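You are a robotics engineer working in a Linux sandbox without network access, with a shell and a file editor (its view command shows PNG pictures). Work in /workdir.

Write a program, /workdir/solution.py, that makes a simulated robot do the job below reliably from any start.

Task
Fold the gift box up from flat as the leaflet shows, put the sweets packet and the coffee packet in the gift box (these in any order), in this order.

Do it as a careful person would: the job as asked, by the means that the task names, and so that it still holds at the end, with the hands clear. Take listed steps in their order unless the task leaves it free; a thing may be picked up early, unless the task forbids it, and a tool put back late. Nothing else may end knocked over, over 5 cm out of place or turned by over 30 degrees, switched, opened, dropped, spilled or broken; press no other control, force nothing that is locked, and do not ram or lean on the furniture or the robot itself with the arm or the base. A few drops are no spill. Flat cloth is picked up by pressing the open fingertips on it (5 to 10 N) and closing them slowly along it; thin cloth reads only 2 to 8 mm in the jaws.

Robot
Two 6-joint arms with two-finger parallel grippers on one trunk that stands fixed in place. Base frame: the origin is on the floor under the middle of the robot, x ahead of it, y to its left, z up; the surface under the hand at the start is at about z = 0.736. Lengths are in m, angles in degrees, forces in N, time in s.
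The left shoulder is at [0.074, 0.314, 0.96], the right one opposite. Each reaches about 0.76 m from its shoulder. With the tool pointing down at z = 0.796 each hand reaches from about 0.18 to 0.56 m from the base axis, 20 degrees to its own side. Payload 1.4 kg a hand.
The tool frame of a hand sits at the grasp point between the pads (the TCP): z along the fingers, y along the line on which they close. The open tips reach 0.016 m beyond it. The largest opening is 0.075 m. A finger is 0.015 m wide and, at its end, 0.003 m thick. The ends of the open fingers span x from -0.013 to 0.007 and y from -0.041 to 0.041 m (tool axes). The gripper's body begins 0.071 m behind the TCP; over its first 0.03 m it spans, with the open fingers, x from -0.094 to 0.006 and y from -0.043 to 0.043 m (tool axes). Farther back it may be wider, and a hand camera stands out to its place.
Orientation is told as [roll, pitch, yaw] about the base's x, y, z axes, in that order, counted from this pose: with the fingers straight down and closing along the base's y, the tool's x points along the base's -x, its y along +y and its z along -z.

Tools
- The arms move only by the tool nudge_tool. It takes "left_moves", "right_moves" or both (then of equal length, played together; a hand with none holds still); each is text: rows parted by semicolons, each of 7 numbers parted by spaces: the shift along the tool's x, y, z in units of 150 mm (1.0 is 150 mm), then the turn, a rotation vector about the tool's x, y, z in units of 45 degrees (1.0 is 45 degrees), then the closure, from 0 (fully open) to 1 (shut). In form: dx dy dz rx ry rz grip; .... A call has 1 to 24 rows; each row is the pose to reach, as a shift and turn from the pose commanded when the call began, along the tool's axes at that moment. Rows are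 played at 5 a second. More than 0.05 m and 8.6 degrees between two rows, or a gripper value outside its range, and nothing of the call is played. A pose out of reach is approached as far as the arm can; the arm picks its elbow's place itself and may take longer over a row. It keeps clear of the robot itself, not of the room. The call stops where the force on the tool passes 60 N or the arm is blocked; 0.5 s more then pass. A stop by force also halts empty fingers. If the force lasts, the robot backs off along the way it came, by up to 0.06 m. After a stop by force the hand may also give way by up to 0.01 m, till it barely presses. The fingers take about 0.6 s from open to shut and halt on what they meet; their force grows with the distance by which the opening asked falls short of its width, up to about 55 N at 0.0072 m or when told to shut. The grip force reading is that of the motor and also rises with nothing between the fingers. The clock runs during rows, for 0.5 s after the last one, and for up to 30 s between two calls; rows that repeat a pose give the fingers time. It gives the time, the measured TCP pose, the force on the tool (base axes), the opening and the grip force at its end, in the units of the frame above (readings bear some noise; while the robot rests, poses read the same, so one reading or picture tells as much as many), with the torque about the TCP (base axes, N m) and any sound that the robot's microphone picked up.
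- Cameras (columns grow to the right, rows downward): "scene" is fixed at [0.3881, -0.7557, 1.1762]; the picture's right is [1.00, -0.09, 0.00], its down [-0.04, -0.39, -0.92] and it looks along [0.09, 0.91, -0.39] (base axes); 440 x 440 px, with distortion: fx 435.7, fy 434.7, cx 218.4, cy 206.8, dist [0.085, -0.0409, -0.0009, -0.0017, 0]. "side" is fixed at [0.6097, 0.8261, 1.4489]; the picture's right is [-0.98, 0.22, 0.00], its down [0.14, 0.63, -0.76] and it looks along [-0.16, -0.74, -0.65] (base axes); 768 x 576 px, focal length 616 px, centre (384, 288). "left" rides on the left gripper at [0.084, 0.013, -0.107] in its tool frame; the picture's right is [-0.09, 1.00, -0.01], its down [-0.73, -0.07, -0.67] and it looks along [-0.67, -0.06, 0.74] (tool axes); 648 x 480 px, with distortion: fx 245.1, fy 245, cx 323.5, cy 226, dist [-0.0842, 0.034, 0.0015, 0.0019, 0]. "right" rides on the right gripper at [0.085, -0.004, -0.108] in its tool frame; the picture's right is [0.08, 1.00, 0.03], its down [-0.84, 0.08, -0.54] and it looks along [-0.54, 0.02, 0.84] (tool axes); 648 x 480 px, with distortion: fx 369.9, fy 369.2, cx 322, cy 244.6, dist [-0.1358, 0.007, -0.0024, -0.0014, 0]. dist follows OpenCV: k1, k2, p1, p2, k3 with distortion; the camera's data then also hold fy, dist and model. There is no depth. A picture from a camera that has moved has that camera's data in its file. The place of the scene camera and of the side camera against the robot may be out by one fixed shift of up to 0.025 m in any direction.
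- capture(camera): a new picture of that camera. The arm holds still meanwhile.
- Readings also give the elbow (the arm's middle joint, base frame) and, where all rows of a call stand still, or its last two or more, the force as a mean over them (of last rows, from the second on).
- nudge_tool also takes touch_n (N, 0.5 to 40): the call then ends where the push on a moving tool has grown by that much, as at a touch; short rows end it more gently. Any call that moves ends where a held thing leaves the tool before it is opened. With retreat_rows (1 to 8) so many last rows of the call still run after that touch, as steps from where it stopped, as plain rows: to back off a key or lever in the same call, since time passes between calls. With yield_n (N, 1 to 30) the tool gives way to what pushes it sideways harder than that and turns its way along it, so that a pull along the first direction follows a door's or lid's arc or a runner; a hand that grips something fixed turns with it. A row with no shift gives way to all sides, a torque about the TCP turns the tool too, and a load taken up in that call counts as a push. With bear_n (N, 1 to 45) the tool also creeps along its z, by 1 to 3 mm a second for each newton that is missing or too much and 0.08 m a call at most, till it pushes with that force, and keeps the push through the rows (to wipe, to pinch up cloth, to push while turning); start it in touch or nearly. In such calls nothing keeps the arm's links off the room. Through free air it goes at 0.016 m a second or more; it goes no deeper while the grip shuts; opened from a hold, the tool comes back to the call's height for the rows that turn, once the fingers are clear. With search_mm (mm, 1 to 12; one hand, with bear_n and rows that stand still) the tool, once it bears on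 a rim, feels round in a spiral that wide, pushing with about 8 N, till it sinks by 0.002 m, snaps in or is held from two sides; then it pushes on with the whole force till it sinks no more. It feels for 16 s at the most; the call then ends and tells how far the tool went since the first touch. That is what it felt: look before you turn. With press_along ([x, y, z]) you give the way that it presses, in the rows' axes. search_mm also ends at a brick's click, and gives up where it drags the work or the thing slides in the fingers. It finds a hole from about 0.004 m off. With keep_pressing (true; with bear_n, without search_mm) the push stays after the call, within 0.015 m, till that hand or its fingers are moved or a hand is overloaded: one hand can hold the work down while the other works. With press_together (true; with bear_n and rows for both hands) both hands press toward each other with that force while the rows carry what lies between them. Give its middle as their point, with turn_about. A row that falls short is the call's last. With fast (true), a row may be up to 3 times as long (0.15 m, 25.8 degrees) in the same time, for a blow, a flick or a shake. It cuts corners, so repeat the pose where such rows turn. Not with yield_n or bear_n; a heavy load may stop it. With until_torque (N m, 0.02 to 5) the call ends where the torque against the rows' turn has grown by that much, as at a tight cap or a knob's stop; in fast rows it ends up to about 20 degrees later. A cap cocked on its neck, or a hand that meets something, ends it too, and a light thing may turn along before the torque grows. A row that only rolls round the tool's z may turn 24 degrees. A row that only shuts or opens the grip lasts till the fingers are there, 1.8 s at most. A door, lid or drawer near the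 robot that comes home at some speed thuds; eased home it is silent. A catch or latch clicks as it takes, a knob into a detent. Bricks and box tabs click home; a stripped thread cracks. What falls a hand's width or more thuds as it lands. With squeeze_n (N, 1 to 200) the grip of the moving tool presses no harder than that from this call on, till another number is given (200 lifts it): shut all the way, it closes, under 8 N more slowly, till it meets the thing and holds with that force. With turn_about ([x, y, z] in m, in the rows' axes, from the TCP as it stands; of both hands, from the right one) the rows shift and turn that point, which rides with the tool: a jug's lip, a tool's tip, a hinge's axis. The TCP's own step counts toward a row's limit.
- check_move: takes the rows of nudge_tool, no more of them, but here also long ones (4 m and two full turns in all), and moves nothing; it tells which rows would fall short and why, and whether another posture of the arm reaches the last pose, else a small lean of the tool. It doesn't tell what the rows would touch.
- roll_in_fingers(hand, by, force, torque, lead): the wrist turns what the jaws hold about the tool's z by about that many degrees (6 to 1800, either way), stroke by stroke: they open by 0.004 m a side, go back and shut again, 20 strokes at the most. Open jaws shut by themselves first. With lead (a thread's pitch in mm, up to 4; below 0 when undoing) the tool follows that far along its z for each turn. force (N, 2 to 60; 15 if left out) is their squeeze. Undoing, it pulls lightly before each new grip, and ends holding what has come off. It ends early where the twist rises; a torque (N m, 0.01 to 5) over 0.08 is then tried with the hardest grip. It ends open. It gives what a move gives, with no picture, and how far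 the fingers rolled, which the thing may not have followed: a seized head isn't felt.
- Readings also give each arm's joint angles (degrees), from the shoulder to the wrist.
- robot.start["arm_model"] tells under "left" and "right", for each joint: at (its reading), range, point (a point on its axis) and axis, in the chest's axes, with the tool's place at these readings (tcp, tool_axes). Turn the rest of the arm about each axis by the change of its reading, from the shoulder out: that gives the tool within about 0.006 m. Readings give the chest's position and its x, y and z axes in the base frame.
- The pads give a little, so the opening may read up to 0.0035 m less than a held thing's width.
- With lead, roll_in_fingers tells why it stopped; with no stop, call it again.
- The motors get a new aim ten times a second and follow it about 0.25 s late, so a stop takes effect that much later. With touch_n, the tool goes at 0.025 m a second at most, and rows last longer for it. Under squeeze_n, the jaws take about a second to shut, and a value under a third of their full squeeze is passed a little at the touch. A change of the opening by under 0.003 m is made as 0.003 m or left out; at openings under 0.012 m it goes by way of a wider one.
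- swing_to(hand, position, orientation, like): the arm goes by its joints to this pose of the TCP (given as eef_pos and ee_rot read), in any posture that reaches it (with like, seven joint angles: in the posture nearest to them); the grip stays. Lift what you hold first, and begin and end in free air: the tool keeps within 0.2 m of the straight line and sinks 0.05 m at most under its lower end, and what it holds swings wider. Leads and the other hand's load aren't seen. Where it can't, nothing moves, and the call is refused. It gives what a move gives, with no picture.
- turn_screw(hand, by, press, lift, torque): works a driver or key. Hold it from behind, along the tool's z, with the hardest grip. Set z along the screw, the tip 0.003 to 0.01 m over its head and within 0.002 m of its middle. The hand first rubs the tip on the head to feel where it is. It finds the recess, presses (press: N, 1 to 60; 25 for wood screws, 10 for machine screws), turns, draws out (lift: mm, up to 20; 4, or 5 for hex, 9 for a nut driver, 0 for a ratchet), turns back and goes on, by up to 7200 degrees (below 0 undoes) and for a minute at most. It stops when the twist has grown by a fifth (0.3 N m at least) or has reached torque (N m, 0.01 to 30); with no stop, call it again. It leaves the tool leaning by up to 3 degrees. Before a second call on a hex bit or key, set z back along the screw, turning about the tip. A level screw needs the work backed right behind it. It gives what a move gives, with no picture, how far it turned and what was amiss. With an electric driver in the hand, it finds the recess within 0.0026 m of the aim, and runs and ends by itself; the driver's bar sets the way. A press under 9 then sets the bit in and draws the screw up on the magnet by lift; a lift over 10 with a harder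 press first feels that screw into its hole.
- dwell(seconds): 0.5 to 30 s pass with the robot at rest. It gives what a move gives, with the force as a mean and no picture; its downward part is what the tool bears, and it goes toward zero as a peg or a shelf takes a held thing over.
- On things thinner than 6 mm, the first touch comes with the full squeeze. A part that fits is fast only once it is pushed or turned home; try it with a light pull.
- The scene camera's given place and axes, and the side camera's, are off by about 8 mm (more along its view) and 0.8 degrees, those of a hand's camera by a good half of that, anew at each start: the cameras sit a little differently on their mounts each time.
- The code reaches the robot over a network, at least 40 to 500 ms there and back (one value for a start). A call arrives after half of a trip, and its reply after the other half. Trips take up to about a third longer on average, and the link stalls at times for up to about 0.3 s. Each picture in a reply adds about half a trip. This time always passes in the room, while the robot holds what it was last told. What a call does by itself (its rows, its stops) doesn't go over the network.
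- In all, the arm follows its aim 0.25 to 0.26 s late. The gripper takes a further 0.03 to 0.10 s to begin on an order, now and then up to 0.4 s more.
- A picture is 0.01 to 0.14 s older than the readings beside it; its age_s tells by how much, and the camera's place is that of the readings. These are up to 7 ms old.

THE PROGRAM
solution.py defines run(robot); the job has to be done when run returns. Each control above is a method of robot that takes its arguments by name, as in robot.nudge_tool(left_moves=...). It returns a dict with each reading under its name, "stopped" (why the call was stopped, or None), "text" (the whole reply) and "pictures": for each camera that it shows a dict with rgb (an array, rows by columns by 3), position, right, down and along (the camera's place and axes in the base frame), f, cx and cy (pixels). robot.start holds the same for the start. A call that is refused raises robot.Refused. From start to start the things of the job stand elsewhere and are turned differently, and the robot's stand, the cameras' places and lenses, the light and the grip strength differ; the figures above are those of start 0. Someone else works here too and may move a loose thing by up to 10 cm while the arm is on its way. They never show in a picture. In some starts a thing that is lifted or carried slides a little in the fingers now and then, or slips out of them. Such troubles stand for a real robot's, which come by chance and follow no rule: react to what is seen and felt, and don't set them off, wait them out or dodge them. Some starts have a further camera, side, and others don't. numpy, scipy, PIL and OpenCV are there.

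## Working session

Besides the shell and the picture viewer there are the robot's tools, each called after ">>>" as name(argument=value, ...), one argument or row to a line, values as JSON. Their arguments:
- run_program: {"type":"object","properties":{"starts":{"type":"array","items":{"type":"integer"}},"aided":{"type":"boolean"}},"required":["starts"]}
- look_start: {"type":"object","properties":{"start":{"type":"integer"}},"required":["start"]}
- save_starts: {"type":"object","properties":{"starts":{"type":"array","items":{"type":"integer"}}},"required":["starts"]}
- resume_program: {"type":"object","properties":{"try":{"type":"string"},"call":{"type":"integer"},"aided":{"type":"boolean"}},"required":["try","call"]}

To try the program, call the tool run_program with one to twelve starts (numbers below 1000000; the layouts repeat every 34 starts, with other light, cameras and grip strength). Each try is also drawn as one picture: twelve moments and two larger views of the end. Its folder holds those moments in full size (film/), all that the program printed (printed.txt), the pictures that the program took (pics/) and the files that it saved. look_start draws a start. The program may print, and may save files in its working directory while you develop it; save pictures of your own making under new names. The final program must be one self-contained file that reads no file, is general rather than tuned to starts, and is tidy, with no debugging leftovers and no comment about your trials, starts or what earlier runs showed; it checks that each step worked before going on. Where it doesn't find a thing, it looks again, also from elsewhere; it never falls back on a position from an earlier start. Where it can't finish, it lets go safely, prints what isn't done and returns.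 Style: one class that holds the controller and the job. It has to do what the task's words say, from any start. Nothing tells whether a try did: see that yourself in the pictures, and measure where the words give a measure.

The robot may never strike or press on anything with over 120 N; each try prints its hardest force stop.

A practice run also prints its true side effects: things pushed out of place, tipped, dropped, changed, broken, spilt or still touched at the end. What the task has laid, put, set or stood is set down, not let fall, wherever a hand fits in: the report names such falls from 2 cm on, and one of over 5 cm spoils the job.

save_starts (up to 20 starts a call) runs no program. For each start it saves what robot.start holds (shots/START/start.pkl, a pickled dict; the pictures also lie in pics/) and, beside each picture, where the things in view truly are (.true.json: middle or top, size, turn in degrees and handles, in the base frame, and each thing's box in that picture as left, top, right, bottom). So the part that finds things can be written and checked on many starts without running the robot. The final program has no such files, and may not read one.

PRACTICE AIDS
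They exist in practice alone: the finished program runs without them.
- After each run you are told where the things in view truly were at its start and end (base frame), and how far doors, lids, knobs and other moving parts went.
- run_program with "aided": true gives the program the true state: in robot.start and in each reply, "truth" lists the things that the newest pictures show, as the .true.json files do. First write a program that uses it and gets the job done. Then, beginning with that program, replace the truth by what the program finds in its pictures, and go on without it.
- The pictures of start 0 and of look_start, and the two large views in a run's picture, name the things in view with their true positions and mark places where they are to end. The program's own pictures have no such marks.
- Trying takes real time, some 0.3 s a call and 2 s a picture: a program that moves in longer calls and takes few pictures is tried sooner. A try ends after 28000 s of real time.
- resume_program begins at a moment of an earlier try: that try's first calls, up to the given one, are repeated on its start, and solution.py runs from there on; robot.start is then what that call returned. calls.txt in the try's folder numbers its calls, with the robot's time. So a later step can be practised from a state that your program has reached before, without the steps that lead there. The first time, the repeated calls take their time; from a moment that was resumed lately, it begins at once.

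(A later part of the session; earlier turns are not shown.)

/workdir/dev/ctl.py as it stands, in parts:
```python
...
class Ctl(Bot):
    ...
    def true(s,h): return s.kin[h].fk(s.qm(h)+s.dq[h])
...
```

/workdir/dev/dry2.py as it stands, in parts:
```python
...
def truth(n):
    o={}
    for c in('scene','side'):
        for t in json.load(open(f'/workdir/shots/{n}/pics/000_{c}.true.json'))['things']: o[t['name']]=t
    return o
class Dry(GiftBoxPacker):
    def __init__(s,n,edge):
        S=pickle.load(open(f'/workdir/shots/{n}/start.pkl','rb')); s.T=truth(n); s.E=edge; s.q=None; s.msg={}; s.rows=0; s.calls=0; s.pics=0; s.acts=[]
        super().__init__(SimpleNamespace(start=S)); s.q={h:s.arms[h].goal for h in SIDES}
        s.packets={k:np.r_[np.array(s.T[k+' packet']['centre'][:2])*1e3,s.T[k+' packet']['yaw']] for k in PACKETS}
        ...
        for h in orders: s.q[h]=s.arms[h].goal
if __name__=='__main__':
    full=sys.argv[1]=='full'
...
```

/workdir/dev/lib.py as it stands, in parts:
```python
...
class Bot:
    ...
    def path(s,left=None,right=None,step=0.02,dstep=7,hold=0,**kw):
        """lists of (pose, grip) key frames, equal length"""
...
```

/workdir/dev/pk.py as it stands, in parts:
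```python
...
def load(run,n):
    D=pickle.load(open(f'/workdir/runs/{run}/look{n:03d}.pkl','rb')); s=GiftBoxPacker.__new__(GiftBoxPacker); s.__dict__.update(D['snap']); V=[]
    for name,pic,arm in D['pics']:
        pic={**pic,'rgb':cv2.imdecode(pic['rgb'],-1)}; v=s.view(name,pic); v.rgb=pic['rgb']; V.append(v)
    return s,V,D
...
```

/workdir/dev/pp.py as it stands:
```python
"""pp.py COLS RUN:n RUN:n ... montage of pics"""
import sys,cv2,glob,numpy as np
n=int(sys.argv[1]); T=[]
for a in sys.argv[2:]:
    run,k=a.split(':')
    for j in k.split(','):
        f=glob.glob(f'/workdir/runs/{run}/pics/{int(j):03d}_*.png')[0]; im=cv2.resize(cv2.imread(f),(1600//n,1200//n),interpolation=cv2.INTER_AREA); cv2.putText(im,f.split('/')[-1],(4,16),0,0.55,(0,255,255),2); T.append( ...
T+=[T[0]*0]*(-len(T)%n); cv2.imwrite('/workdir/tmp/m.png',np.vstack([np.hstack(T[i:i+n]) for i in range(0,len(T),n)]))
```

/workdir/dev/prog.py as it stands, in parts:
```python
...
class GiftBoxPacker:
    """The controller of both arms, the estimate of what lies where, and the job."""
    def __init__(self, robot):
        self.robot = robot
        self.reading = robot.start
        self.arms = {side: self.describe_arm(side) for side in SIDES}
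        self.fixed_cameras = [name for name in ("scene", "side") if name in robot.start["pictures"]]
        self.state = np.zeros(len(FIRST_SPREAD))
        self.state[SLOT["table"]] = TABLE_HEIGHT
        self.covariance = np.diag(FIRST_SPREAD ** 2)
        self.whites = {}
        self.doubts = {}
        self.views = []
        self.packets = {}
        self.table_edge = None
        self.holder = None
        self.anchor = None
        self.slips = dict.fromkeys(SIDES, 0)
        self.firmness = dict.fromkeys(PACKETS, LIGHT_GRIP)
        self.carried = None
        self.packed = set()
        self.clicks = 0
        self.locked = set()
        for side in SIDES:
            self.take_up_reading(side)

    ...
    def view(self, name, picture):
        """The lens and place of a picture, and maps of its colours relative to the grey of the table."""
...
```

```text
truly, parts that move: gift box left wall top turns from 90 (shut) to 0 (open) degrees: 0 at the start, 0 to 98.2 on the way, 89.3 at the end; gift box left inner wall turns from 90 (shut) to 0 (open) degrees: 0 at the start, 0 to 106.5 on the way, 89.9 at the end; gift box left outer wall turns from 90 (shut) to 0 (open) degrees: 0 at the start, 0 to 90.2 on the way, 89.5 at the end; gift box left front ear turns from 90 (shut) to 0 (open) degrees: 0 at the start, -22.1 to 146.2 on the way, 89.6 at the end; gift box right front ear turns from 90 (shut) to 0 (open) degrees: 0 at the start, -22.1 to 147.4 on the way, 89.6 at the end; gift box front wall turns from 90 (shut) to 0 (open) degrees: 0 at the start, 0 to 146.2 on the way, 89.5 at the end; gift box left back ear turns from 90 (shut) to 0 (open) degrees: 0 at the start, 0 to 154.8 on the way, 89.6 at the end; gift box right outer wall turns from 90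 (shut) to 0 (open) degrees: 0 at the start, 0 to 90.5 on the way, 89.5 at the end
Setback with packing the packets: the coffee packet has slipped out
Setback with packing the packets: a finger came down on the coffee packet
Setback with packing the packets: a finger came down on the coffee packet
Setback with packing the packets: a finger came down on the coffee packet
Setback with packing the packets: a finger came down on the coffee packet
Setback with packing the packets: a finger came down on the coffee packet
Setback with packing the packets: a finger came down on the coffee packet
Setback with packing the packets: a finger came down on the coffee packet
Setback with packing the packets: a finger came down on the coffee packet
Stopped: packing the packets did not succeed. Not done: pack packets

start 164: the program ran to its end; ended at 1127 s after 651 calls; force stops 0; side effects: none; picture: runs/128_start164/film.png
truly, at the start (base frame, m): gift box middle [0.306, 0.099, 0.74], turned -82.0 degrees; sweets packet middle [0.424, 0.45, 0.753], turned 28.0 degrees; gift box inside top [0.31, 0.099, 0.742], turned -82.0 degrees; coffee packet middle [0.63, -0.187, 0.755], turned 85.0 degrees; gift box left inner wall middle [0.28, 0.299, 0.74], turned to 0.0 degrees (shut 90.0, open 0.0); gift box right inner wall middle [0.333, -0.101, 0.74], turned to 0.0 degrees (shut 90.0, open 0.0); gift box left wall top middle [0.284, 0.267, 0.74], turned to 0.0 degrees (shut 90.0, open 0.0); gift box right wall top middle [0.329, -0.07, 0.74], turned to 0.0 degrees (shut 90.0, open 0.0); gift box right front ear middle [0.231, -0.047, 0.74], turned to 0.0 degrees (shut 90.0, open 0.0); gift box left outer wall middle [0.288, 0.235, 0.74], turned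 to 0.0 degrees (shut 90.0, open 0.0); gift box right outer wall middle [0.325, -0.038, 0.74], turned to 0.0 degrees (shut 90.0, open 0.0); gift box left back ear middle [0.382, 0.245, 0.74], turned to 0.0 degrees (shut 90.0, open 0.0); gift box left front ear middle [0.195, 0.22, 0.74], turned to 0.0 degrees (shut 90.0, open 0.0); gift box right back ear middle [0.418, -0.022, 0.74], turned to 0.0 degrees (shut 90.0, open 0.0)
truly, at the end (base frame, m): gift box middle [0.376, 0.0, 0.74], turned -92.0 degrees; sweets packet middle [0.373, 0.045, 0.756], turned -3.0 degrees; gift box inside top [0.38, 0.0, 0.742], turned -92.0 degrees; coffee packet middle [0.373, -0.044, 0.758], turned -2.0 degrees; gift box right wall top middle [0.372, -0.105, 0.798], turned to 87.9 degrees (shut 90.0, open 0.0); gift box left wall top middle [0.38, 0.106, 0.798], turned to 91.7 degrees (shut 90.0, open 0.0); gift box left outer wall middle [0.38, 0.109, 0.769], turned to 89.5 degrees (shut 90.0, open 0.0); gift box right outer wall middle [0.372, -0.108, 0.769], turned to 89.5 degrees (shut 90.0, open 0.0); gift box right inner wall middle [0.372, -0.101, 0.77], turned to 91.4 degrees (shut 90.0, open 0.0); gift box left inner wall middle [0.379, 0.102, 0.769], turned to 87.5 degrees (shut 90.0, open 0.0); gift box right back ear middle [0.409, -0.106, 0.768], turned to 89.6 degrees (shut 90.0, open 0.0); gift box left front ear middle [0.343, 0.107, 0.768], turned to 89.6 degrees (shut 90.0, open 0.0); gift box left back ear middle [0.417, 0.104, 0.768], turned to 89.6 degrees (shut 90.0, open 0.0); gift box right front ear middle [0.335, -0.103, 0.768], turned to 89.6 degrees (shut 90.0, open 0.0); gift box back wall middle [0.443, -0.002, 0.769], turned to 89.2 degrees (shut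 90.0, open 0.0); gift box front wall middle [0.309, 0.003, 0.769], turned to 89.4 degrees (shut 90.0, open 0.0)
truly, parts that move: gift box left inner wall turns from 90 (shut) to 0 (open) degrees: 0 at the start, 0 to 99.3 on the way, 87.5 at the end; gift box right inner wall turns from 90 (shut) to 0 (open) degrees: 0 at the start, 0 to 110.7 on the way, 91.4 at the end; gift box left wall top turns from 90 (shut) to 0 (open) degrees: 0 at the start, 0 to 98.3 on the way, 91.7 at the end; gift box right wall top turns from 90 (shut) to 0 (open) degrees: 0 at the start, 0 to 99.1 on the way, 87.9 at the end; gift box right front ear turns from 90 (shut) to 0 (open) degrees: 0 at the start, -27.8 to 145.8 on the way, 89.6 at the end; gift box left outer wall turns from 90 (shut) to 0 (open) degrees: 0 at the start, 0 to 90.4 on the way, 89.5 at the end; gift box right outer wall turns from 90 (shut) to 0 (open) degrees: 0 at the start, 0 to 90.4 on the way, 89.5 at the end; gift box left back ear turns from 90 (shut) to 0 (open) degrees: 0 at the start, 0 to 155.1 on the way, 89.6 at the end
Setback with packing the packets: the sweets packet has slipped out
The box is folded and both packets are in it.

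start 166: the program ran to its end; ended at 916 s after 570 calls; force stops 0; side effects: none; picture: runs/128_start166/film.png
truly, at the start (base frame, m): gift box middle [0.488, -0.143, 0.735], turned -144.0 degrees; sweets packet middle [0.359, 0.059, 0.749], turned -170.0 degrees; gift box inside top [0.491, -0.147, 0.736], turned -144.0 degrees; coffee packet middle [0.347, -0.496, 0.751], turned 176.0 degrees; gift box right inner wall middle [0.325, -0.262, 0.735], turned to 0.0 degrees (shut 90.0, open 0.0); gift box right back ear middle [0.435, -0.299, 0.735], turned to 0.0 degrees (shut 90.0, open 0.0); gift box right wall top middle [0.351, -0.243, 0.735], turned to 0.0 degrees (shut 90.0, open 0.0); gift box right outer wall middle [0.377, -0.224, 0.735], turned to 0.0 degrees (shut 90.0, open 0.0); gift box right front ear middle [0.324, -0.146, 0.735], turned to 0.0 degrees (shut 90.0, open 0.0); gift box front wall middle [0.432, -0.066, 0.735], turned to 0.0 degrees (shut 90.0, open 0.0); gift box left front ear middle [0.542, 0.012, 0.735], turned to 0.0 degrees (shut 90.0, open 0.0); gift box back wall middle [0.545, -0.221, 0.735], turned to 0.0 degrees (shut 90.0, open 0.0); gift box left outer wall middle [0.6, -0.063, 0.735], turned to 0.0 degrees (shut 90.0, open 0.0); gift box left wall top middle [0.626, -0.044, 0.735], turned to 0.0 degrees (shut 90.0, open 0.0); gift box left inner wall middle [0.651, -0.025, 0.735], turned to 0.0 degrees (shut 90.0, open 0.0)
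truly, at the end (base frame, m): gift box middle [0.385, -0.008, 0.735], turned -92.0 degrees; sweets packet middle [0.383, 0.041, 0.752], turned 177.0 degrees; gift box inside top [0.389, -0.008, 0.736], turned -92.0 degrees; coffee packet middle [0.375, -0.056, 0.754], turned 178.0 degrees; gift box right wall top middle [0.381, -0.113, 0.793], turned to 89.3 degrees (shut 90.0, open 0.0); gift box left wall top middle [0.39, 0.097, 0.793], turned to 87.0 degrees (shut 90.0, open 0.0); gift box right outer wall middle [0.381, -0.116, 0.764], turned to 89.5 degrees (shut 90.0, open 0.0); gift box left outer wall middle [0.39, 0.101, 0.764], turned to 89.5 degrees (shut 90.0, open 0.0); gift box right inner wall middle [0.381, -0.109, 0.764], turned to 90.0 degrees (shut 90.0, open 0.0); gift box left inner wall middle [0.39, 0.093, 0.765], turned to 92.3 degrees (shut 90.0, open 0.0); gift box right back ear middle [0.418, -0.115, 0.763], turned to 89.6 degrees (shut 90.0, open 0.0); gift box right front ear middle [0.344, -0.111, 0.763], turned to 89.6 degrees (shut 90.0, open 0.0); gift box left front ear middle [0.353, 0.099, 0.763], turned to 89.6 degrees (shut 90.0, open 0.0); gift box left back ear middle [0.427, 0.095, 0.763], turned to 89.6 degrees (shut 90.0, open 0.0); gift box back wall middle [0.452, -0.011, 0.764], turned to 89.3 degrees (shut 90.0, open 0.0); gift box front wall middle [0.319, -0.005, 0.764], turned to 89.4 degrees (shut 90.0, open 0.0)
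truly, parts that move: gift box right inner wall turns from 90 (shut) to 0 (open) degrees: 0 at the start, 0 to 106.5 on the way, 90 at the end; gift box right back ear turns from 90 (shut) to 0 (open) degrees: 0 at the start, 0 to 154.3 on the way, 89.6 at the end; gift box right wall top turns from 90 (shut) to 0 (open) degrees: 0 at the start, 0 to 99.2 on the way, 89.3 at the end; gift box right outer wall turns from 90 (shut) to 0 (open) degrees: 0 at the start, 0 to 90.3 on the way, 89.5 at the end; gift box right front ear turns from 90 (shut) to 0 (open) degrees: 0 at the start, -6.4 to 152.6 on the way, 89.6 at the end; gift box front wall turns from 90 (shut) to 0 (open) degrees: 0 at the start, 0 to 140.3 on the way, 89.4 at the end; gift box left front ear turns from 90 (shut) to 0 (open) degrees: 0 at the start, -6.4 to 144.2 on the way, 89.6 at the end; gift box back wall turns from 90 (shut) to 0 (open) degrees: 0 at the start, 0 to 113.1 on the way, 89.3 at the end
The box is folded and both packets are in it.

start 168: the program ran to its end; ended at 806 s after 537 calls; force stops 0; side effects: none; picture: runs/128_start168/film.png
truly, at the start (base frame, m): gift box middle [0.446, -0.021, 0.737], turned -130.0 degrees; sweets packet middle [0.374, 0.245, 0.751], turned -59.0 degrees; gift box inside top [0.449, -0.023, 0.738], turned -130.0 degrees; coffee packet middle [0.405, -0.425, 0.752], turned -47.0 degrees; gift box front wall middle [0.372, 0.041, 0.737], turned to 0.0 degrees (shut 90.0, open 0.0); gift box right back ear middle [0.432, -0.184, 0.737], turned to 0.0 degrees (shut 90.0, open 0.0); gift box right inner wall middle [0.317, -0.176, 0.737], turned to 0.0 degrees (shut 90.0, open 0.0); gift box right wall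 top middle [0.337, -0.151, 0.737], turned to 0.0 degrees (shut 90.0, open 0.0); gift box right outer wall middle [0.358, -0.126, 0.737], turned to 0.0 degrees (shut 90.0, open 0.0); gift box left front ear middle [0.459, 0.143, 0.737], turned to 0.0 degrees (shut 90.0, open 0.0); gift box right front ear middle [0.287, -0.064, 0.737], turned to 0.0 degrees (shut 90.0, open 0.0); gift box left outer wall middle [0.533, 0.085, 0.737], turned to 0.0 degrees (shut 90.0, open 0.0); gift box left wall top middle [0.554, 0.11, 0.737], turned to 0.0 degrees (shut 90.0, open 0.0); gift box back wall middle [0.519, -0.082, 0.737], turned to 0.0 degrees (shut 90.0, open 0.0); gift box left inner wall middle [0.574, 0.135, 0.737], turned to 0.0 degrees (shut 90.0, open 0.0); gift box left back ear middle [0.604, 0.023, 0.737], turned to 0.0 degrees (shut 90.0, open 0.0)
truly, at the end (base frame, m): gift box middle [0.388, 0.0, 0.737], turned -91.0 degrees; sweets packet middle [0.386, 0.049, 0.754], turned -3.0 degrees; gift box inside top [0.392, 0.0, 0.738], turned -91.0 degrees; coffee packet middle [0.389, -0.045, 0.755], turned 1.0 degrees; gift box right wall top middle [0.386, -0.105, 0.795], turned to 90.1 degrees (shut 90.0, open 0.0); gift box left wall top middle [0.39, 0.106, 0.795], turned to 91.8 degrees (shut 90.0, open 0.0); gift box right outer wall middle [0.385, -0.108, 0.766], turned to 89.5 degrees (shut 90.0, open 0.0); gift box right inner wall middle [0.386, -0.101, 0.766], turned to 89.2 degrees (shut 90.0, open 0.0); gift box right back ear middle [0.423, -0.106, 0.765], turned to 89.6 degrees (shut 90.0, open 0.0); gift box left outer wall middle [0.39, 0.109, 0.766], turned to 89.5 degrees (shut 90.0, open 0.0); gift box right front ear middle [0.349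, -0.104, 0.765], turned to 89.6 degrees (shut 90.0, open 0.0); gift box left inner wall middle [0.39, 0.102, 0.766], turned to 87.5 degrees (shut 90.0, open 0.0); gift box left back ear middle [0.427, 0.105, 0.765], turned to 89.6 degrees (shut 90.0, open 0.0); gift box back wall middle [0.455, -0.001, 0.766], turned to 89.2 degrees (shut 90.0, open 0.0); gift box front wall middle [0.321, 0.002, 0.766], turned to 89.5 degrees (shut 90.0, open 0.0)
truly, parts that move: gift box front wall turns from 90 (shut) to 0 (open) degrees: 0 at the start, 0 to 145.1 on the way, 89.5 at the end; gift box right back ear turns from 90 (shut) to 0 (open) degrees: 0 at the start, 0 to 160.7 on the way, 89.6 at the end; gift box right inner wall turns from 90 (shut) to 0 (open) degrees: 0 at the start, 0 to 103.8 on the way, 89.2 at the end; gift box right wall top turns from 90 (shut) to 0 (open) degrees: 0 at the start, 0 to 98.4 on the way, 90.1 at the end; gift box right outer wall turns from 90 (shut) to 0 (open) degrees: 0 at the start, 0 to 90.5 on the way, 89.5 at the end; gift box left front ear turns from 90 (shut) to 0 (open) degrees: 0 at the start, -18.2 to 148.4 on the way, 89.6 at the end; gift box right front ear turns from 90 (shut) to 0 (open) degrees: 0 at the start, -18.2 to 150.7 on the way, 89.6 at the end; gift box left outer wall turns from 90 (shut) to 0 (open) degrees: 0 at the start, 0 to 90.4 on the way, 89.5 at the end
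The box is folded and both packets are in it.

start 169: the program ran to its end; ended at 909 s after 522 calls; force stops 0; side effects: none; picture: runs/128_start169/film.png
truly, at the start (base frame, m): gift box middle [0.329, 0.083, 0.743], turned 98.0 degrees; sweets packet middle [0.345, 0.382, 0.757], turned -107.0 degrees; gift box inside top [0.325, 0.083, 0.745], turned 98.0 degrees; coffee packet middle [0.55, -0.303, 0.758], turned 66.0 degrees; gift box right front ear middle [0.404, 0.23, 0.743], turned to 0.0 degrees (shut 90.0, open 0.0); gift box right outer wall middle [0.31, 0.219, 0.743], turned to 0.0 degrees (shut 90.0, open 0.0); gift box right wall top middle [0.305, 0.251, 0.743], turned to 0.0 degrees (shut 90.0, open 0.0); gift box right inner wall middle [0.301, 0.283, 0.743], turned to 0.0 degrees (shut 90.0, open 0.0); gift box front wall middle [0.424, 0.097, 0.743], turned to 0.0 degrees (shut 90.0, open 0.0); gift box right back ear middle [0.217, 0.203, 0.743], turned to 0.0 degrees (shut 90.0, open 0.0); gift box back wall middle [0.235, 0.07, 0.743], turned to 0.0 degrees (shut 90.0, open 0.0); gift box left front ear middle [0.442, -0.037, 0.743], turned to 0.0 degrees (shut 90.0, open 0.0); gift box left outer wall middle [0.349, -0.053, 0.743], turned to 0.0 degrees (shut 90.0, open 0.0); gift box left wall top middle [0.353, -0.085, 0.743], turned to 0.0 degrees (shut 90.0, open 0.0); gift box left back ear middle [0.255, -0.063, 0.743], turned to 0.0 degrees (shut 90.0, open 0.0); gift box left inner wall middle [0.358, -0.116, 0.743], turned to 0.0 degrees (shut 90.0, open 0.0)
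truly, at the end (base frame, m): gift box middle [0.386, 0.004, 0.743], turned 91.0 degrees; sweets packet middle [0.382, 0.049, 0.76], turned -180.0 degrees; gift box inside top [0.382, 0.003, 0.745], turned 91.0 degrees; coffee packet middle [0.384, -0.041, 0.761], turned 0.0 degrees; gift box left wall top middle [0.388, -0.102, 0.802], turned to 88.8 degrees (shut 90.0, open 0.0); gift box right wall top middle [0.383, 0.109, 0.801], turned to 93.9 degrees (shut 90.0, open 0.0); gift box left outer wall middle [0.388, -0.105, 0.773], turned to 89.5 degrees (shut 90.0, open 0.0); gift box right outer wall middle [0.383, 0.112, 0.773], turned to 89.5 degrees (shut 90.0, open 0.0); gift box left inner wall middle [0.388, -0.098, 0.773], turned to 90.5 degrees (shut 90.0, open 0.0); gift box left front ear middle [0.425, -0.101, 0.772], turned to 89.6 degrees (shut 90.0, open 0.0); gift box right inner wall middle [0.383, 0.105, 0.772], turned to 85.3 degrees (shut 90.0, open 0.0); gift box left back ear middle [0.351, -0.102, 0.772], turned to 89.6 degrees (shut 90.0, open 0.0); gift box right front ear middle [0.42, 0.109, 0.772], turned to 89.6 degrees (shut 90.0, open 0.0); gift box right back ear middle [0.346, 0.108, 0.772], turned to 89.6 degrees (shut 90.0, open 0.0); gift box front wall middle [0.452, 0.005, 0.773], turned to 89.2 degrees (shut 90.0, open 0.0); gift box back wall middle [0.319, 0.002, 0.773], turned to 89.4 degrees (shut 90.0, open 0.0)
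truly, parts that move: gift box right front ear turns from 90 (shut) to 0 (open) degrees: 0 at the start, 0 to 155.3 on the way, 89.6 at the end; gift box right outer wall turns from 90 (shut) to 0 (open) degrees: 0 at the start, 0 to 90.4 on the way, 89.5 at the end; gift box right wall top turns from 90 (shut) to 0 (open) degrees: 0 at the start, 0 to 98.6 on the way, 93.9 at the end; gift box right inner wall turns from 90 (shut) to 0 (open) degrees: 0 at the start, 0 to 98.5 on the way, 85.3 at the end; gift box front wall turns from 90 (shut) to 0 (open) degrees: 0 at the start, 0 to 113.8 on the way, 89.2 at the end; gift box right back ear turns from 90 (shut) to 0 (open) degrees: 0 at the start, -28 to 146.5 on the way, 89.6 at the end; gift box back wall turns from 90 (shut) to 0 (open) degrees: 0 at the start, 0 to 148.7 on the way, 89.4 at the end; gift box left front ear turns from 90 (shut) to 0 (open) degrees: 0 at the start, 0 to 160.1 on the way, 89.6 at the end
The box is folded and both packets are in it.

start 158: the program ran to its end; ended at 1113 s after 706 calls; force stops 0; side effects: none; picture: runs/128_start158/film.png
truly, at the start (base frame, m): gift box middle [0.367, -0.139, 0.747], turned -86.0 degrees; sweets packet middle [0.348, 0.305, 0.76], turned -14.0 degrees; gift box inside top [0.371, -0.139, 0.748], turned -86.0 degrees; coffee packet middle [0.245, -0.373, 0.762], turned -18.0 degrees; gift box left front ear middle [0.263, -0.011, 0.747], turned to 0.0 degrees (shut 90.0, open 0.0); gift box left wall top middle [0.355, 0.031, 0.747], turned to 0.0 degrees (shut 90.0, open 0.0); gift box left inner wall middle [0.353, 0.062, 0.747], turned to 0.0 degrees (shut 90.0, open 0.0); gift box left outer wall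 middle [0.357, -0.002, 0.747], turned to 0.0 degrees (shut 90.0, open 0.0); gift box right front ear middle [0.282, -0.28, 0.747], turned to 0.0 degrees (shut 90.0, open 0.0); gift box right outer wall middle [0.376, -0.276, 0.747], turned to 0.0 degrees (shut 90.0, open 0.0); gift box right wall top middle [0.378, -0.308, 0.747], turned to 0.0 degrees (shut 90.0, open 0.0); gift box right inner wall middle [0.38, -0.34, 0.747], turned to 0.0 degrees (shut 90.0, open 0.0); gift box front wall middle [0.271, -0.145, 0.747], turned to 0.0 degrees (shut 90.0, open 0.0); gift box left back ear middle [0.452, 0.002, 0.747], turned to 0.0 degrees (shut 90.0, open 0.0); gift box right back ear middle [0.47, -0.267, 0.747], turned to 0.0 degrees (shut 90.0, open 0.0); gift box back wall middle [0.462, -0.133, 0.747], turned to 0.0 degrees (shut 90.0, open 0.0)
truly, at the end (base frame, m): gift box middle [0.385, -0.004, 0.747], turned -90.0 degrees; sweets packet middle [0.38, 0.043, 0.763], turned 2.0 degrees; gift box inside top [0.389, -0.004, 0.748], turned -90.0 degrees; coffee packet middle [0.384, -0.052, 0.765], turned 0.0 degrees; gift box right wall top middle [0.386, -0.11, 0.805], turned to 87.7 degrees (shut 90.0, open 0.0); gift box left wall top middle [0.385, 0.101, 0.805], turned to 91.9 degrees (shut 90.0, open 0.0); gift box right outer wall middle [0.386, -0.113, 0.776], turned to 89.5 degrees (shut 90.0, open 0.0); gift box left outer wall middle [0.385, 0.104, 0.776], turned to 89.5 degrees (shut 90.0, open 0.0); gift box right inner wall middle [0.386, -0.106, 0.777], turned to 91.6 degrees (shut 90.0, open 0.0); gift box right back ear middle [0.423, -0.109, 0.775], turned to 89.6 degrees (shut 90.0, open 0.0); gift box right front ear middle [0.349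, -0.11, 0.775], turned to 89.6 degrees (shut 90.0, open 0.0); gift box left inner wall middle [0.385, 0.097, 0.776], turned to 87.4 degrees (shut 90.0, open 0.0); gift box left front ear middle [0.348, 0.101, 0.775], turned to 89.6 degrees (shut 90.0, open 0.0); gift box left back ear middle [0.422, 0.101, 0.775], turned to 89.6 degrees (shut 90.0, open 0.0); gift box back wall middle [0.452, -0.004, 0.776], turned to 89.2 degrees (shut 90.0, open 0.0); gift box front wall middle [0.319, -0.005, 0.776], turned to 89.4 degrees (shut 90.0, open 0.0)
truly, parts that move: gift box left front ear turns from 90 (shut) to 0 (open) degrees: 0 at the start, -18.2 to 145.9 on the way, 89.6 at the end; gift box left wall top turns from 90 (shut) to 0 (open) degrees: 0 at the start, 0 to 99.2 on the way, 91.9 at the end; gift box left inner wall turns from 90 (shut) to 0 (open) degrees: 0 at the start, 0 to 105.9 on the way, 87.4 at the end; gift box left outer wall turns from 90 (shut) to 0 (open) degrees: 0 at the start, 0 to 90.1 on the way, 89.5 at the end; gift box right front ear turns from 90 (shut) to 0 (open) degrees: 0 at the start, -18.2 to 148.7 on the way, 89.6 at the end; gift box right outer wall turns from 90 (shut) to 0 (open) degrees: 0 at the start, 0 to 89.7 on the way, 89.5 at the end; gift box right wall top turns from 90 (shut) to 0 (open) degrees: 0 at the start, 0 to 98.2 on the way, 87.7 at the end; gift box right inner wall turns from 90 (shut) to 0 (open) degrees: 0 at the start, 0 to 106.2 on the way, 91.6 at the end
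The box is folded and both packets are in it.

start 167: the program ran to its end; ended at 1344 s after 681 calls; force stops 0; side effects: none; picture: runs/128_start167/film.png
truly, at the start (base frame, m): gift box middle [0.435, -0.21, 0.751], turned -27.0 degrees; sweets packet middle [0.596, 0.13, 0.765], turned 97.0 degrees; gift box inside top [0.437, -0.206, 0.753], turned -27.0 degrees; coffee packet middle [0.409, -0.51, 0.768], turned -1.0 degrees; gift box front wall middle [0.392, -0.295, 0.751], turned to 0.0 degrees (shut 90.0, open 0.0); gift box left front ear middle [0.272, -0.233, 0.751], turned to 0.0 degrees (shut 90.0, open 0.0); gift box right front ear middle [0.513, -0.354, 0.751], turned to 0.0 degrees (shut 90.0, open 0.0)
truly, at the end (base frame, m): gift box middle [0.39, 0.007, 0.751], turned 90.0 degrees; sweets packet middle [0.388, 0.052, 0.768], turned 180.0 degrees; gift box inside top [0.386, 0.007, 0.753], turned 90.0 degrees; coffee packet middle [0.384, -0.038, 0.771], turned 0.0 degrees; gift box left wall top middle [0.39, -0.099, 0.809], turned to 89.0 degrees (shut 90.0, open 0.0); gift box right wall top middle [0.391, 0.112, 0.809], turned to 90.8 degrees (shut 90.0, open 0.0); gift box left outer wall middle [0.39, -0.102, 0.78], turned to 89.5 degrees (shut 90.0, open 0.0); gift box left inner wall middle [0.39, -0.095, 0.781], turned to 90.3 degrees (shut 90.0, open 0.0); gift box right outer wall middle [0.391, 0.115, 0.78], turned to 89.5 degrees (shut 90.0, open 0.0); gift box left front ear middle [0.427, -0.099, 0.779], turned to 89.6 degrees (shut 90.0, open 0.0); gift box left back ear middle [0.353, -0.098, 0.779], turned to 89.6 degrees (shut 90.0, open 0.0); gift box right inner wall middle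 [0.391, 0.108, 0.781], turned to 88.5 degrees (shut 90.0, open 0.0); gift box right back ear middle [0.354, 0.112, 0.779], turned to 89.6 degrees (shut 90.0, open 0.0); gift box right front ear middle [0.428, 0.112, 0.779], turned to 89.6 degrees (shut 90.0, open 0.0); gift box front wall middle [0.457, 0.006, 0.78], turned to 89.3 degrees (shut 90.0, open 0.0); gift box back wall middle [0.324, 0.007, 0.78], turned to 89.5 degrees (shut 90.0, open 0.0)
truly, parts that move: gift box front wall turns from 90 (shut) to 0 (open) degrees: 0 at the start, 0 to 113.4 on the way, 89.3 at the end; gift box left front ear turns from 90 (shut) to 0 (open) degrees: 0 at the start, 0 to 158.2 on the way, 89.6 at the end; gift box right front ear turns from 90 (shut) to 0 (open) degrees: 0 at the start, 0 to 152.4 on the way, 89.6 at the end; gift box left back ear turns from 90 (shut) to 0 (open) degrees: 0 at the start, -13 to 145.1 on the way, 89.6 at the end; gift box left outer wall turns from 90 (shut) to 0 (open) degrees: 0 at the start, 0 to 90.5 on the way, 89.5 at the end; gift box back wall turns from 90 (shut) to 0 (open) degrees: 0 at the start, 0 to 143.5 on the way, 89.5 at the end; gift box right outer wall turns from 90 (shut) to 0 (open) degrees: 0 at the start, 0 to 90.4 on the way, 89.5 at the end; gift box left wall top turns from 90 (shut) to 0 (open) degrees: 0 at the start, 0 to 99.6 on the way, 89 at the end
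The box is folded and both packets are in it.
```

```bash
cd /workdir; ls runs/128_start154/pics | tr '\n' ' ' | sed 's/[0-9_a-z]*.json //g' | cut -c1-900; python3 dev/pp.py 4 128_start154:21,22,23,24,25,26,27,28
```

```text
000_left.png 000_right.png 000_scene.png 000_side.png 005_scene.png 006_side.png 007_left.png 008_right.png 010_scene.png 011_side.png 012_left.png 013_right.png 015_scene.png 016_side.png 017_left.png 018_right.png 020_scene.png 021_side.png 022_left.png 023_right.png 025_scene.png 026_side.png 027_left.png 028_right.png 031_scene.png 032_side.png 033_left.png 034_right.png 036_scene.png 037_side.png 038_left.png 039_right.png 041_scene.png 042_side.png 043_left.png 044_right.png 046_scene.png 047_side.png 048_left.png 049_right.png 051_scene.png 052_side.png 053_left.png 054_right.png Traceback (most recent call last):
  File "/workdir/dev/pp.py", line 7, in <module>
    f=glob.glob(f'/workdir/runs/{run}/pics/{int(j):03d}_*.png')[0]; im=cv2.resize(cv2.imread(f),(1600//n,1200//n),interpolation=cv2.INTER_AREA); cv2.putText(im,f.split('/')[-1],(4,16),0,0.55,(0,255,255),2); T.append(im)
      ~~~~~~~~~~~~~~~~~~~~~~~~~~~~~~~~~~~~~~~~~~~~~~~~~~~~~~~~~^^^
IndexError: list index out of range
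```

```bash
cd /workdir && python3 dev/pp.py 4 128_start154:25,26,27,28,31,32,33,34
```

```text
(no output)
```

View /workdir/tmp/m.png

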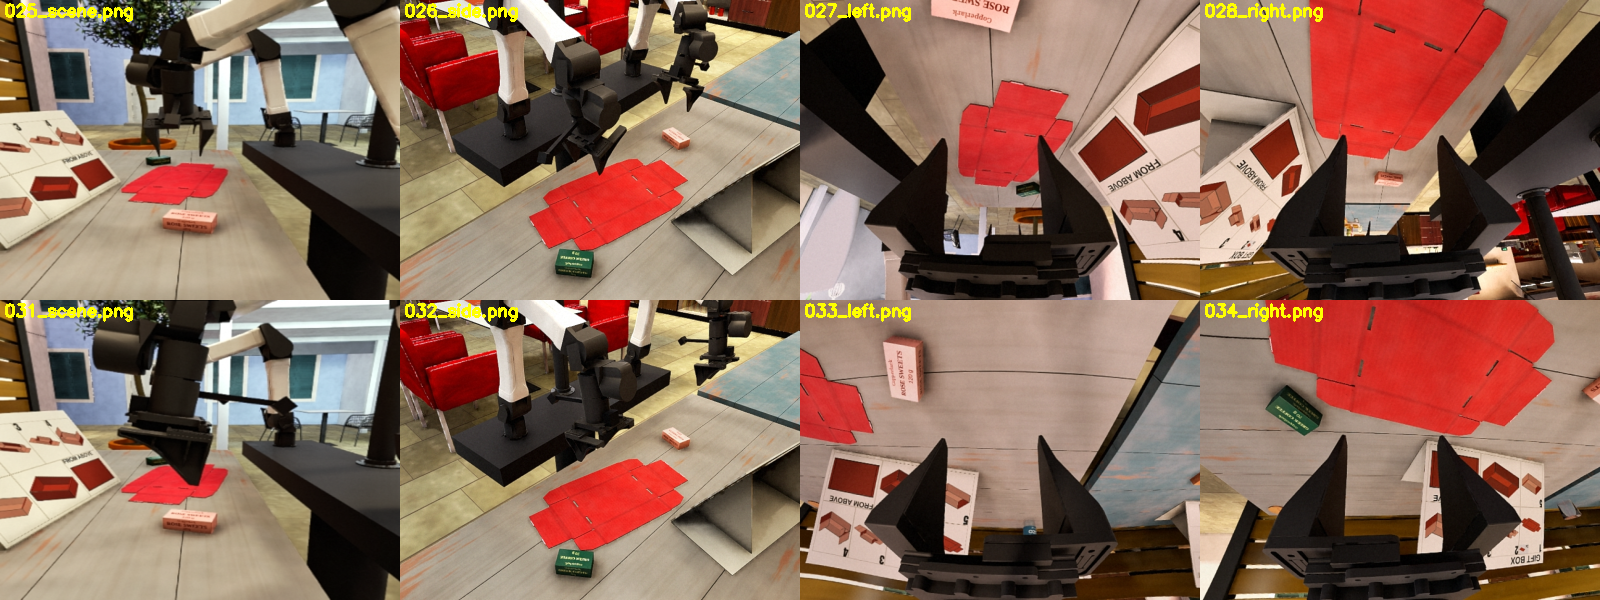

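>>> save_starts(
  starts=[300,301,302,303,304,305,306,307,308,309,310,311,312,313,314,315,316,317,318,154],
)

```text
shots/300: start.pkl, pics/000_scene.true.json, pics/000_right.true.json, pics/000_left.true.json, pics/000_side.true.json
shots/301: start.pkl, pics/000_scene.true.json, pics/000_right.true.json, pics/000_left.true.json, pics/000_side.true.json
shots/302: start.pkl, pics/000_scene.true.json, pics/000_right.true.json, pics/000_left.true.json, pics/000_side.true.json
shots/303: start.pkl, pics/000_scene.true.json, pics/000_right.true.json, pics/000_left.true.json, pics/000_side.true.json
shots/304: start.pkl, pics/000_scene.true.json, pics/000_right.true.json, pics/000_left.true.json, pics/000_side.true.json
shots/305: start.pkl, pics/000_scene.true.json, pics/000_right.true.json, pics/000_left.true.json, pics/000_side.true.json
shots/306: start.pkl, pics/000_scene.true.json, pics/000_right.true.json, pics/000_left.true.json, pics/000_side.true.json
shots/307: start.pkl, pics/000_scene.true.json, pics/000_right.true.json, pics/000_left.true.json, pics/000_side.true.json
shots/308: start.pkl, pics/000_scene.true.json, pics/000_right.true.json, pics/000_left.true.json, pics/000_side.true.json
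shots/309: start.pkl, pics/000_scene.true.json, pics/000_right.true.json, pics/000_left.true.json, pics/000_side.true.json
shots/310: start.pkl, pics/000_scene.true.json, pics/000_right.true.json, pics/000_left.true.json, pics/000_side.true.json
shots/311: start.pkl, pics/000_scene.true.json, pics/000_right.true.json, pics/000_left.true.json, pics/000_side.true.json
shots/312: start.pkl, pics/000_scene.true.json, pics/000_right.true.json, pics/000_left.true.json, pics/000_side.true.json
shots/313: start.pkl, pics/000_scene.true.json, pics/000_right.true.json, pics/000_left.true.json, pics/000_side.true.json
shots/314: start.pkl, pics/000_scene.true.json, pics/000_right.true.json, pics/000_left.true.json, pics/000_side.true.json
shots/315: start.pkl, pics/000_scene.true.json, pics/000_right.true.json, pics/000_left.true.json, pics/000_side.true.json
shots/316: start.pkl, pics/000_scene.true.json, pics/000_right.true.json, pics/000_left.true.json, pics/000_side.true.json
shots/317: start.pkl, pics/000_scene.true.json, pics/000_right.true.json, pics/000_left.true.json, pics/000_side.true.json
shots/318: start.pkl, pics/000_scene.true.json, pics/000_right.true.json, pics/000_left.true.json, pics/000_side.true.json
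shots/154: start.pkl, pics/000_scene.true.json, pics/000_right.true.json, pics/000_left.true.json, pics/000_side.true.json
```

```bash
cd /workdir && ls shots | wc -l; ls shots/300 shots/300/pics; python3 -c "
import json;d=json.load(open('shots/300/pics/000_scene.true.json'));T=d if isinstance(d,list) else d['things'];print([t for t in T if 'packet' in t['name'] or t['name']=='gift box'])"
```

```text
54
shots/300:
pics
start.pkl

shots/300/pics:
000_left.json
000_left.png
000_left.true.json
000_right.json
000_right.png
000_right.true.json
000_scene.json
000_scene.png
000_scene.true.json
000_side.json
000_side.png
000_side.true.json
[{'name': 'gift box', 'centre': [0.306, 0.099, 0.74], 'size': [0.216, 0.133, 0.003], 'yaw': -82.0, 'tilt': 0, 'foot_top_z': [0.739, 0.742], 'box': [131, 227, 197, 270]}, {'name': 'sweets packet', 'centre': [0.424, 0.45, 0.753], 'size': [0.1, 0.053, 0.029], 'yaw': 28.0, 'tilt': 0, 'foot_top_z': [0.739, 0.768], 'box': [206, 186, 244, 204]}, {'name': 'coffee packet', 'centre': [0.63, -0.187, 0.755], 'size': [0.085, 0.048, 0.032], 'yaw': 85.0, 'tilt': 0, 'foot_top_z': [0.739, 0.771], 'box': [317, 294, 356, 342]}]
```

>>> save_starts(
  starts=[320,321,322,323,324,325,326,327,328,329,330,331,332,333,334,335,336,337,338,339],
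)

```text
shots/320: start.pkl, pics/000_scene.true.json, pics/000_right.true.json, pics/000_left.true.json, pics/000_side.true.json
shots/321: start.pkl, pics/000_scene.true.json, pics/000_right.true.json, pics/000_left.true.json, pics/000_side.true.json
shots/322: start.pkl, pics/000_scene.true.json, pics/000_right.true.json, pics/000_left.true.json, pics/000_side.true.json
shots/323: start.pkl, pics/000_scene.true.json, pics/000_right.true.json, pics/000_left.true.json, pics/000_side.true.json
shots/324: start.pkl, pics/000_scene.true.json, pics/000_right.true.json, pics/000_left.true.json, pics/000_side.true.json
shots/325: start.pkl, pics/000_scene.true.json, pics/000_right.true.json, pics/000_left.true.json, pics/000_side.true.json
shots/326: start.pkl, pics/000_scene.true.json, pics/000_right.true.json, pics/000_left.true.json, pics/000_side.true.json
shots/327: start.pkl, pics/000_scene.true.json, pics/000_right.true.json, pics/000_left.true.json, pics/000_side.true.json
shots/328: start.pkl, pics/000_scene.true.json, pics/000_right.true.json, pics/000_left.true.json, pics/000_side.true.json
shots/329: start.pkl, pics/000_scene.true.json, pics/000_right.true.json, pics/000_left.true.json, pics/000_side.true.json
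shots/330: start.pkl, pics/000_scene.true.json, pics/000_right.true.json, pics/000_left.true.json, pics/000_side.true.json
shots/331: start.pkl, pics/000_scene.true.json, pics/000_right.true.json, pics/000_left.true.json, pics/000_side.true.json
shots/332: start.pkl, pics/000_scene.true.json, pics/000_right.true.json, pics/000_left.true.json, pics/000_side.true.json
shots/333: start.pkl, pics/000_scene.true.json, pics/000_right.true.json, pics/000_left.true.json, pics/000_side.true.json
shots/334: start.pkl, pics/000_scene.true.json, pics/000_right.true.json, pics/000_left.true.json, pics/000_side.true.json
shots/335: start.pkl, pics/000_scene.true.json, pics/000_right.true.json, pics/000_left.true.json, pics/000_side.true.json
shots/336: start.pkl, pics/000_scene.true.json, pics/000_right.true.json, pics/000_left.true.json, pics/000_side.true.json
shots/337: start.pkl, pics/000_scene.true.json, pics/000_right.true.json, pics/000_left.true.json, pics/000_side.true.json
shots/338: start.pkl, pics/000_scene.true.json, pics/000_right.true.json, pics/000_left.true.json, pics/000_side.true.json
shots/339: start.pkl, pics/000_scene.true.json, pics/000_right.true.json, pics/000_left.true.json, pics/000_side.true.json
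```

>>> save_starts(
  starts=[340,341,342,343,344,345,346,347,348,349,350,351,352,353,354,355,356,357,358,359],
)

```text
shots/340: start.pkl, pics/000_scene.true.json, pics/000_right.true.json, pics/000_left.true.json, pics/000_side.true.json
shots/341: start.pkl, pics/000_scene.true.json, pics/000_right.true.json, pics/000_left.true.json, pics/000_side.true.json
shots/342: start.pkl, pics/000_scene.true.json, pics/000_right.true.json, pics/000_left.true.json, pics/000_side.true.json
shots/343: start.pkl, pics/000_scene.true.json, pics/000_right.true.json, pics/000_left.true.json, pics/000_side.true.json
shots/344: start.pkl, pics/000_scene.true.json, pics/000_right.true.json, pics/000_left.true.json, pics/000_side.true.json
shots/345: start.pkl, pics/000_scene.true.json, pics/000_right.true.json, pics/000_left.true.json, pics/000_side.true.json
shots/346: start.pkl, pics/000_scene.true.json, pics/000_right.true.json, pics/000_left.true.json, pics/000_side.true.json
shots/347: start.pkl, pics/000_scene.true.json, pics/000_right.true.json, pics/000_left.true.json, pics/000_side.true.json
shots/348: start.pkl, pics/000_scene.true.json, pics/000_right.true.json, pics/000_left.true.json, pics/000_side.true.json
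shots/349: start.pkl, pics/000_scene.true.json, pics/000_right.true.json, pics/000_left.true.json, pics/000_side.true.json
shots/350: start.pkl, pics/000_scene.true.json, pics/000_right.true.json, pics/000_left.true.json, pics/000_side.true.json
shots/351: start.pkl, pics/000_scene.true.json, pics/000_right.true.json, pics/000_left.true.json, pics/000_side.true.json
shots/352: start.pkl, pics/000_scene.true.json, pics/000_right.true.json, pics/000_left.true.json, pics/000_side.true.json
shots/353: start.pkl, pics/000_scene.true.json, pics/000_right.true.json, pics/000_left.true.json, pics/000_side.true.json
shots/354: start.pkl, pics/000_scene.true.json, pics/000_right.true.json, pics/000_left.true.json, pics/000_side.true.json
shots/355: start.pkl, pics/000_scene.true.json, pics/000_right.true.json, pics/000_left.true.json, pics/000_side.true.json
shots/356: start.pkl, pics/000_scene.true.json, pics/000_right.true.json, pics/000_left.true.json, pics/000_side.true.json
shots/357: start.pkl, pics/000_scene.true.json, pics/000_right.true.json, pics/000_left.true.json, pics/000_side.true.json
shots/358: start.pkl, pics/000_scene.true.json, pics/000_right.true.json, pics/000_left.true.json, pics/000_side.true.json
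shots/359: start.pkl, pics/000_scene.true.json, pics/000_right.true.json, pics/000_left.true.json, pics/000_side.true.json
```

```bash
cd /workdir && cat > dev/survey.py <<'EOF'
"""colours of packets and blank in the saved starts (fixed cameras)"""
import sys,glob,json,pickle,os; sys.path.insert(0,'/workdir/dev')
from prog import *
def starts():
    for n in sorted(map(int,os.listdir('/workdir/shots'))):
        st=pickle.load(open(f'/workdir/shots/{n}/start.pkl','rb')); s=GiftBoxPacker(SimpleNamespace(start=st)); T={}
        for c in s.fixed_cameras:
            d=json.load(open(f'/workdir/shots/{n}/pics/000_{c}.true.json')); T[c]={t['name']:t for t in (d if isinstance(d,list) else d['things'])}
        yield n,s,st,T
if __name__=='__main__':
    R={k:[] for k in('sweets packet','coffee packet','gift box')}
    for n,s,st,T in starts():
        for name in R:
            C=[c for c in T if name in T[c]]
            if not C: continue
            area=lambda b:(b[2]-b[0])*(b[3]-b[1]); c=max(C,key=lambda c:area(T[c][name]['box'])); s.view(c,st['pictures'][c])
            x0,y0,x1,y1=T[c][name]['box']; w,h=x1-x0,y1-y0; raw=st['pictures'][c]['rgb']
            rgb=cv2.GaussianBlur(np.float32(raw),(0,0),.7)/s.whites.get(c,150); r,g,b=rgb[y0+h//5:y1-h//3,x0+w//4:x1-w//4].reshape(-1,3).T
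            if len(r)<20: continue
            m=max(w,h)*3//4; cx,cy=(x0+x1)//2,(y0+y1)//2; crop=cv2.resize(cv2.getRectSubPix(raw,(2*m,2*m),(cx,cy)),(80,80))
            R[name].append((n,np.median((r-g)/(r+g+.12)),np.median((b-g)/(b+g+.12)),np.median(r),np.median(g),crop))
    pickle.dump(R,open('/workdir/tmp/survey.pkl','wb'))
    im=np.full((500,1500,3),255,np.uint8)
    for i,(name,(lo,sc)) in enumerate(zip(R,((-.05,1300),(-.35,1200),(-.1,450)))):
        P=lambda r,b:(int(500*i+(r-lo)*sc),int(250-b*sc))
        for t in np.arange(-.5,1.01,.1):
            if 0<P(t,0)[0]-500*i<500: cv2.line(im,P(t,-1),P(t,1),(200,200,200) if abs(t)>.01 else 0); cv2.putText(im,f'{t:.1f}',(P(t,0)[0],495),0,.4,0)
            cv2.line(im,(500*i,P(0,t)[1]),(500*i+490,P(0,t)[1]),(200,200,200) if abs(t)>.01 else 0)
        for n,r,b,*_ in R[name]: cv2.putText(im,str(n),P(r,b),0,.3,(200,0,0))
    S=sorted(R['sweets packet'],key=lambda t:np.arctan2(t[2],t[1])); S=S[:12]+S[-6:]; S2=sorted(R['sweets packet'],key=lambda t:t[1])[:18]
    rows=[np.hstack([cv2.putText(t[5].copy(),str(t[0]),(1,10),0,.4,(0,0,255)) for t in Q]) for Q in(S,S2)]
    cv2.imwrite('/workdir/tmp/m.png',np.vstack([im]+[np.pad(r,((0,0),(0,60),(0,0))) for r in rows])[...,::-1])
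EOF
python3 dev/survey.py
```

```text
Traceback (most recent call last):
  File "/workdir/dev/survey.py", line 16, in <module>
    area=lambda b:(b[2]-b[0])*(b[3]-b[1]); c=max(C,key=lambda c:area(T[c][name]['box'])); s.view(c,st['pictures'][c])
                                             ~~~^^^^^^^^^^^^^^^^^^^^^^^^^^^^^^^^^^^^^^^^
  File "/workdir/dev/survey.py", line 16, in <lambda>
    area=lambda b:(b[2]-b[0])*(b[3]-b[1]); c=max(C,key=lambda c:area(T[c][name]['box'])); s.view(c,st['pictures'][c])
                                                                     ~~~~~~~~~~^^^^^^^
KeyError: 'box'
```

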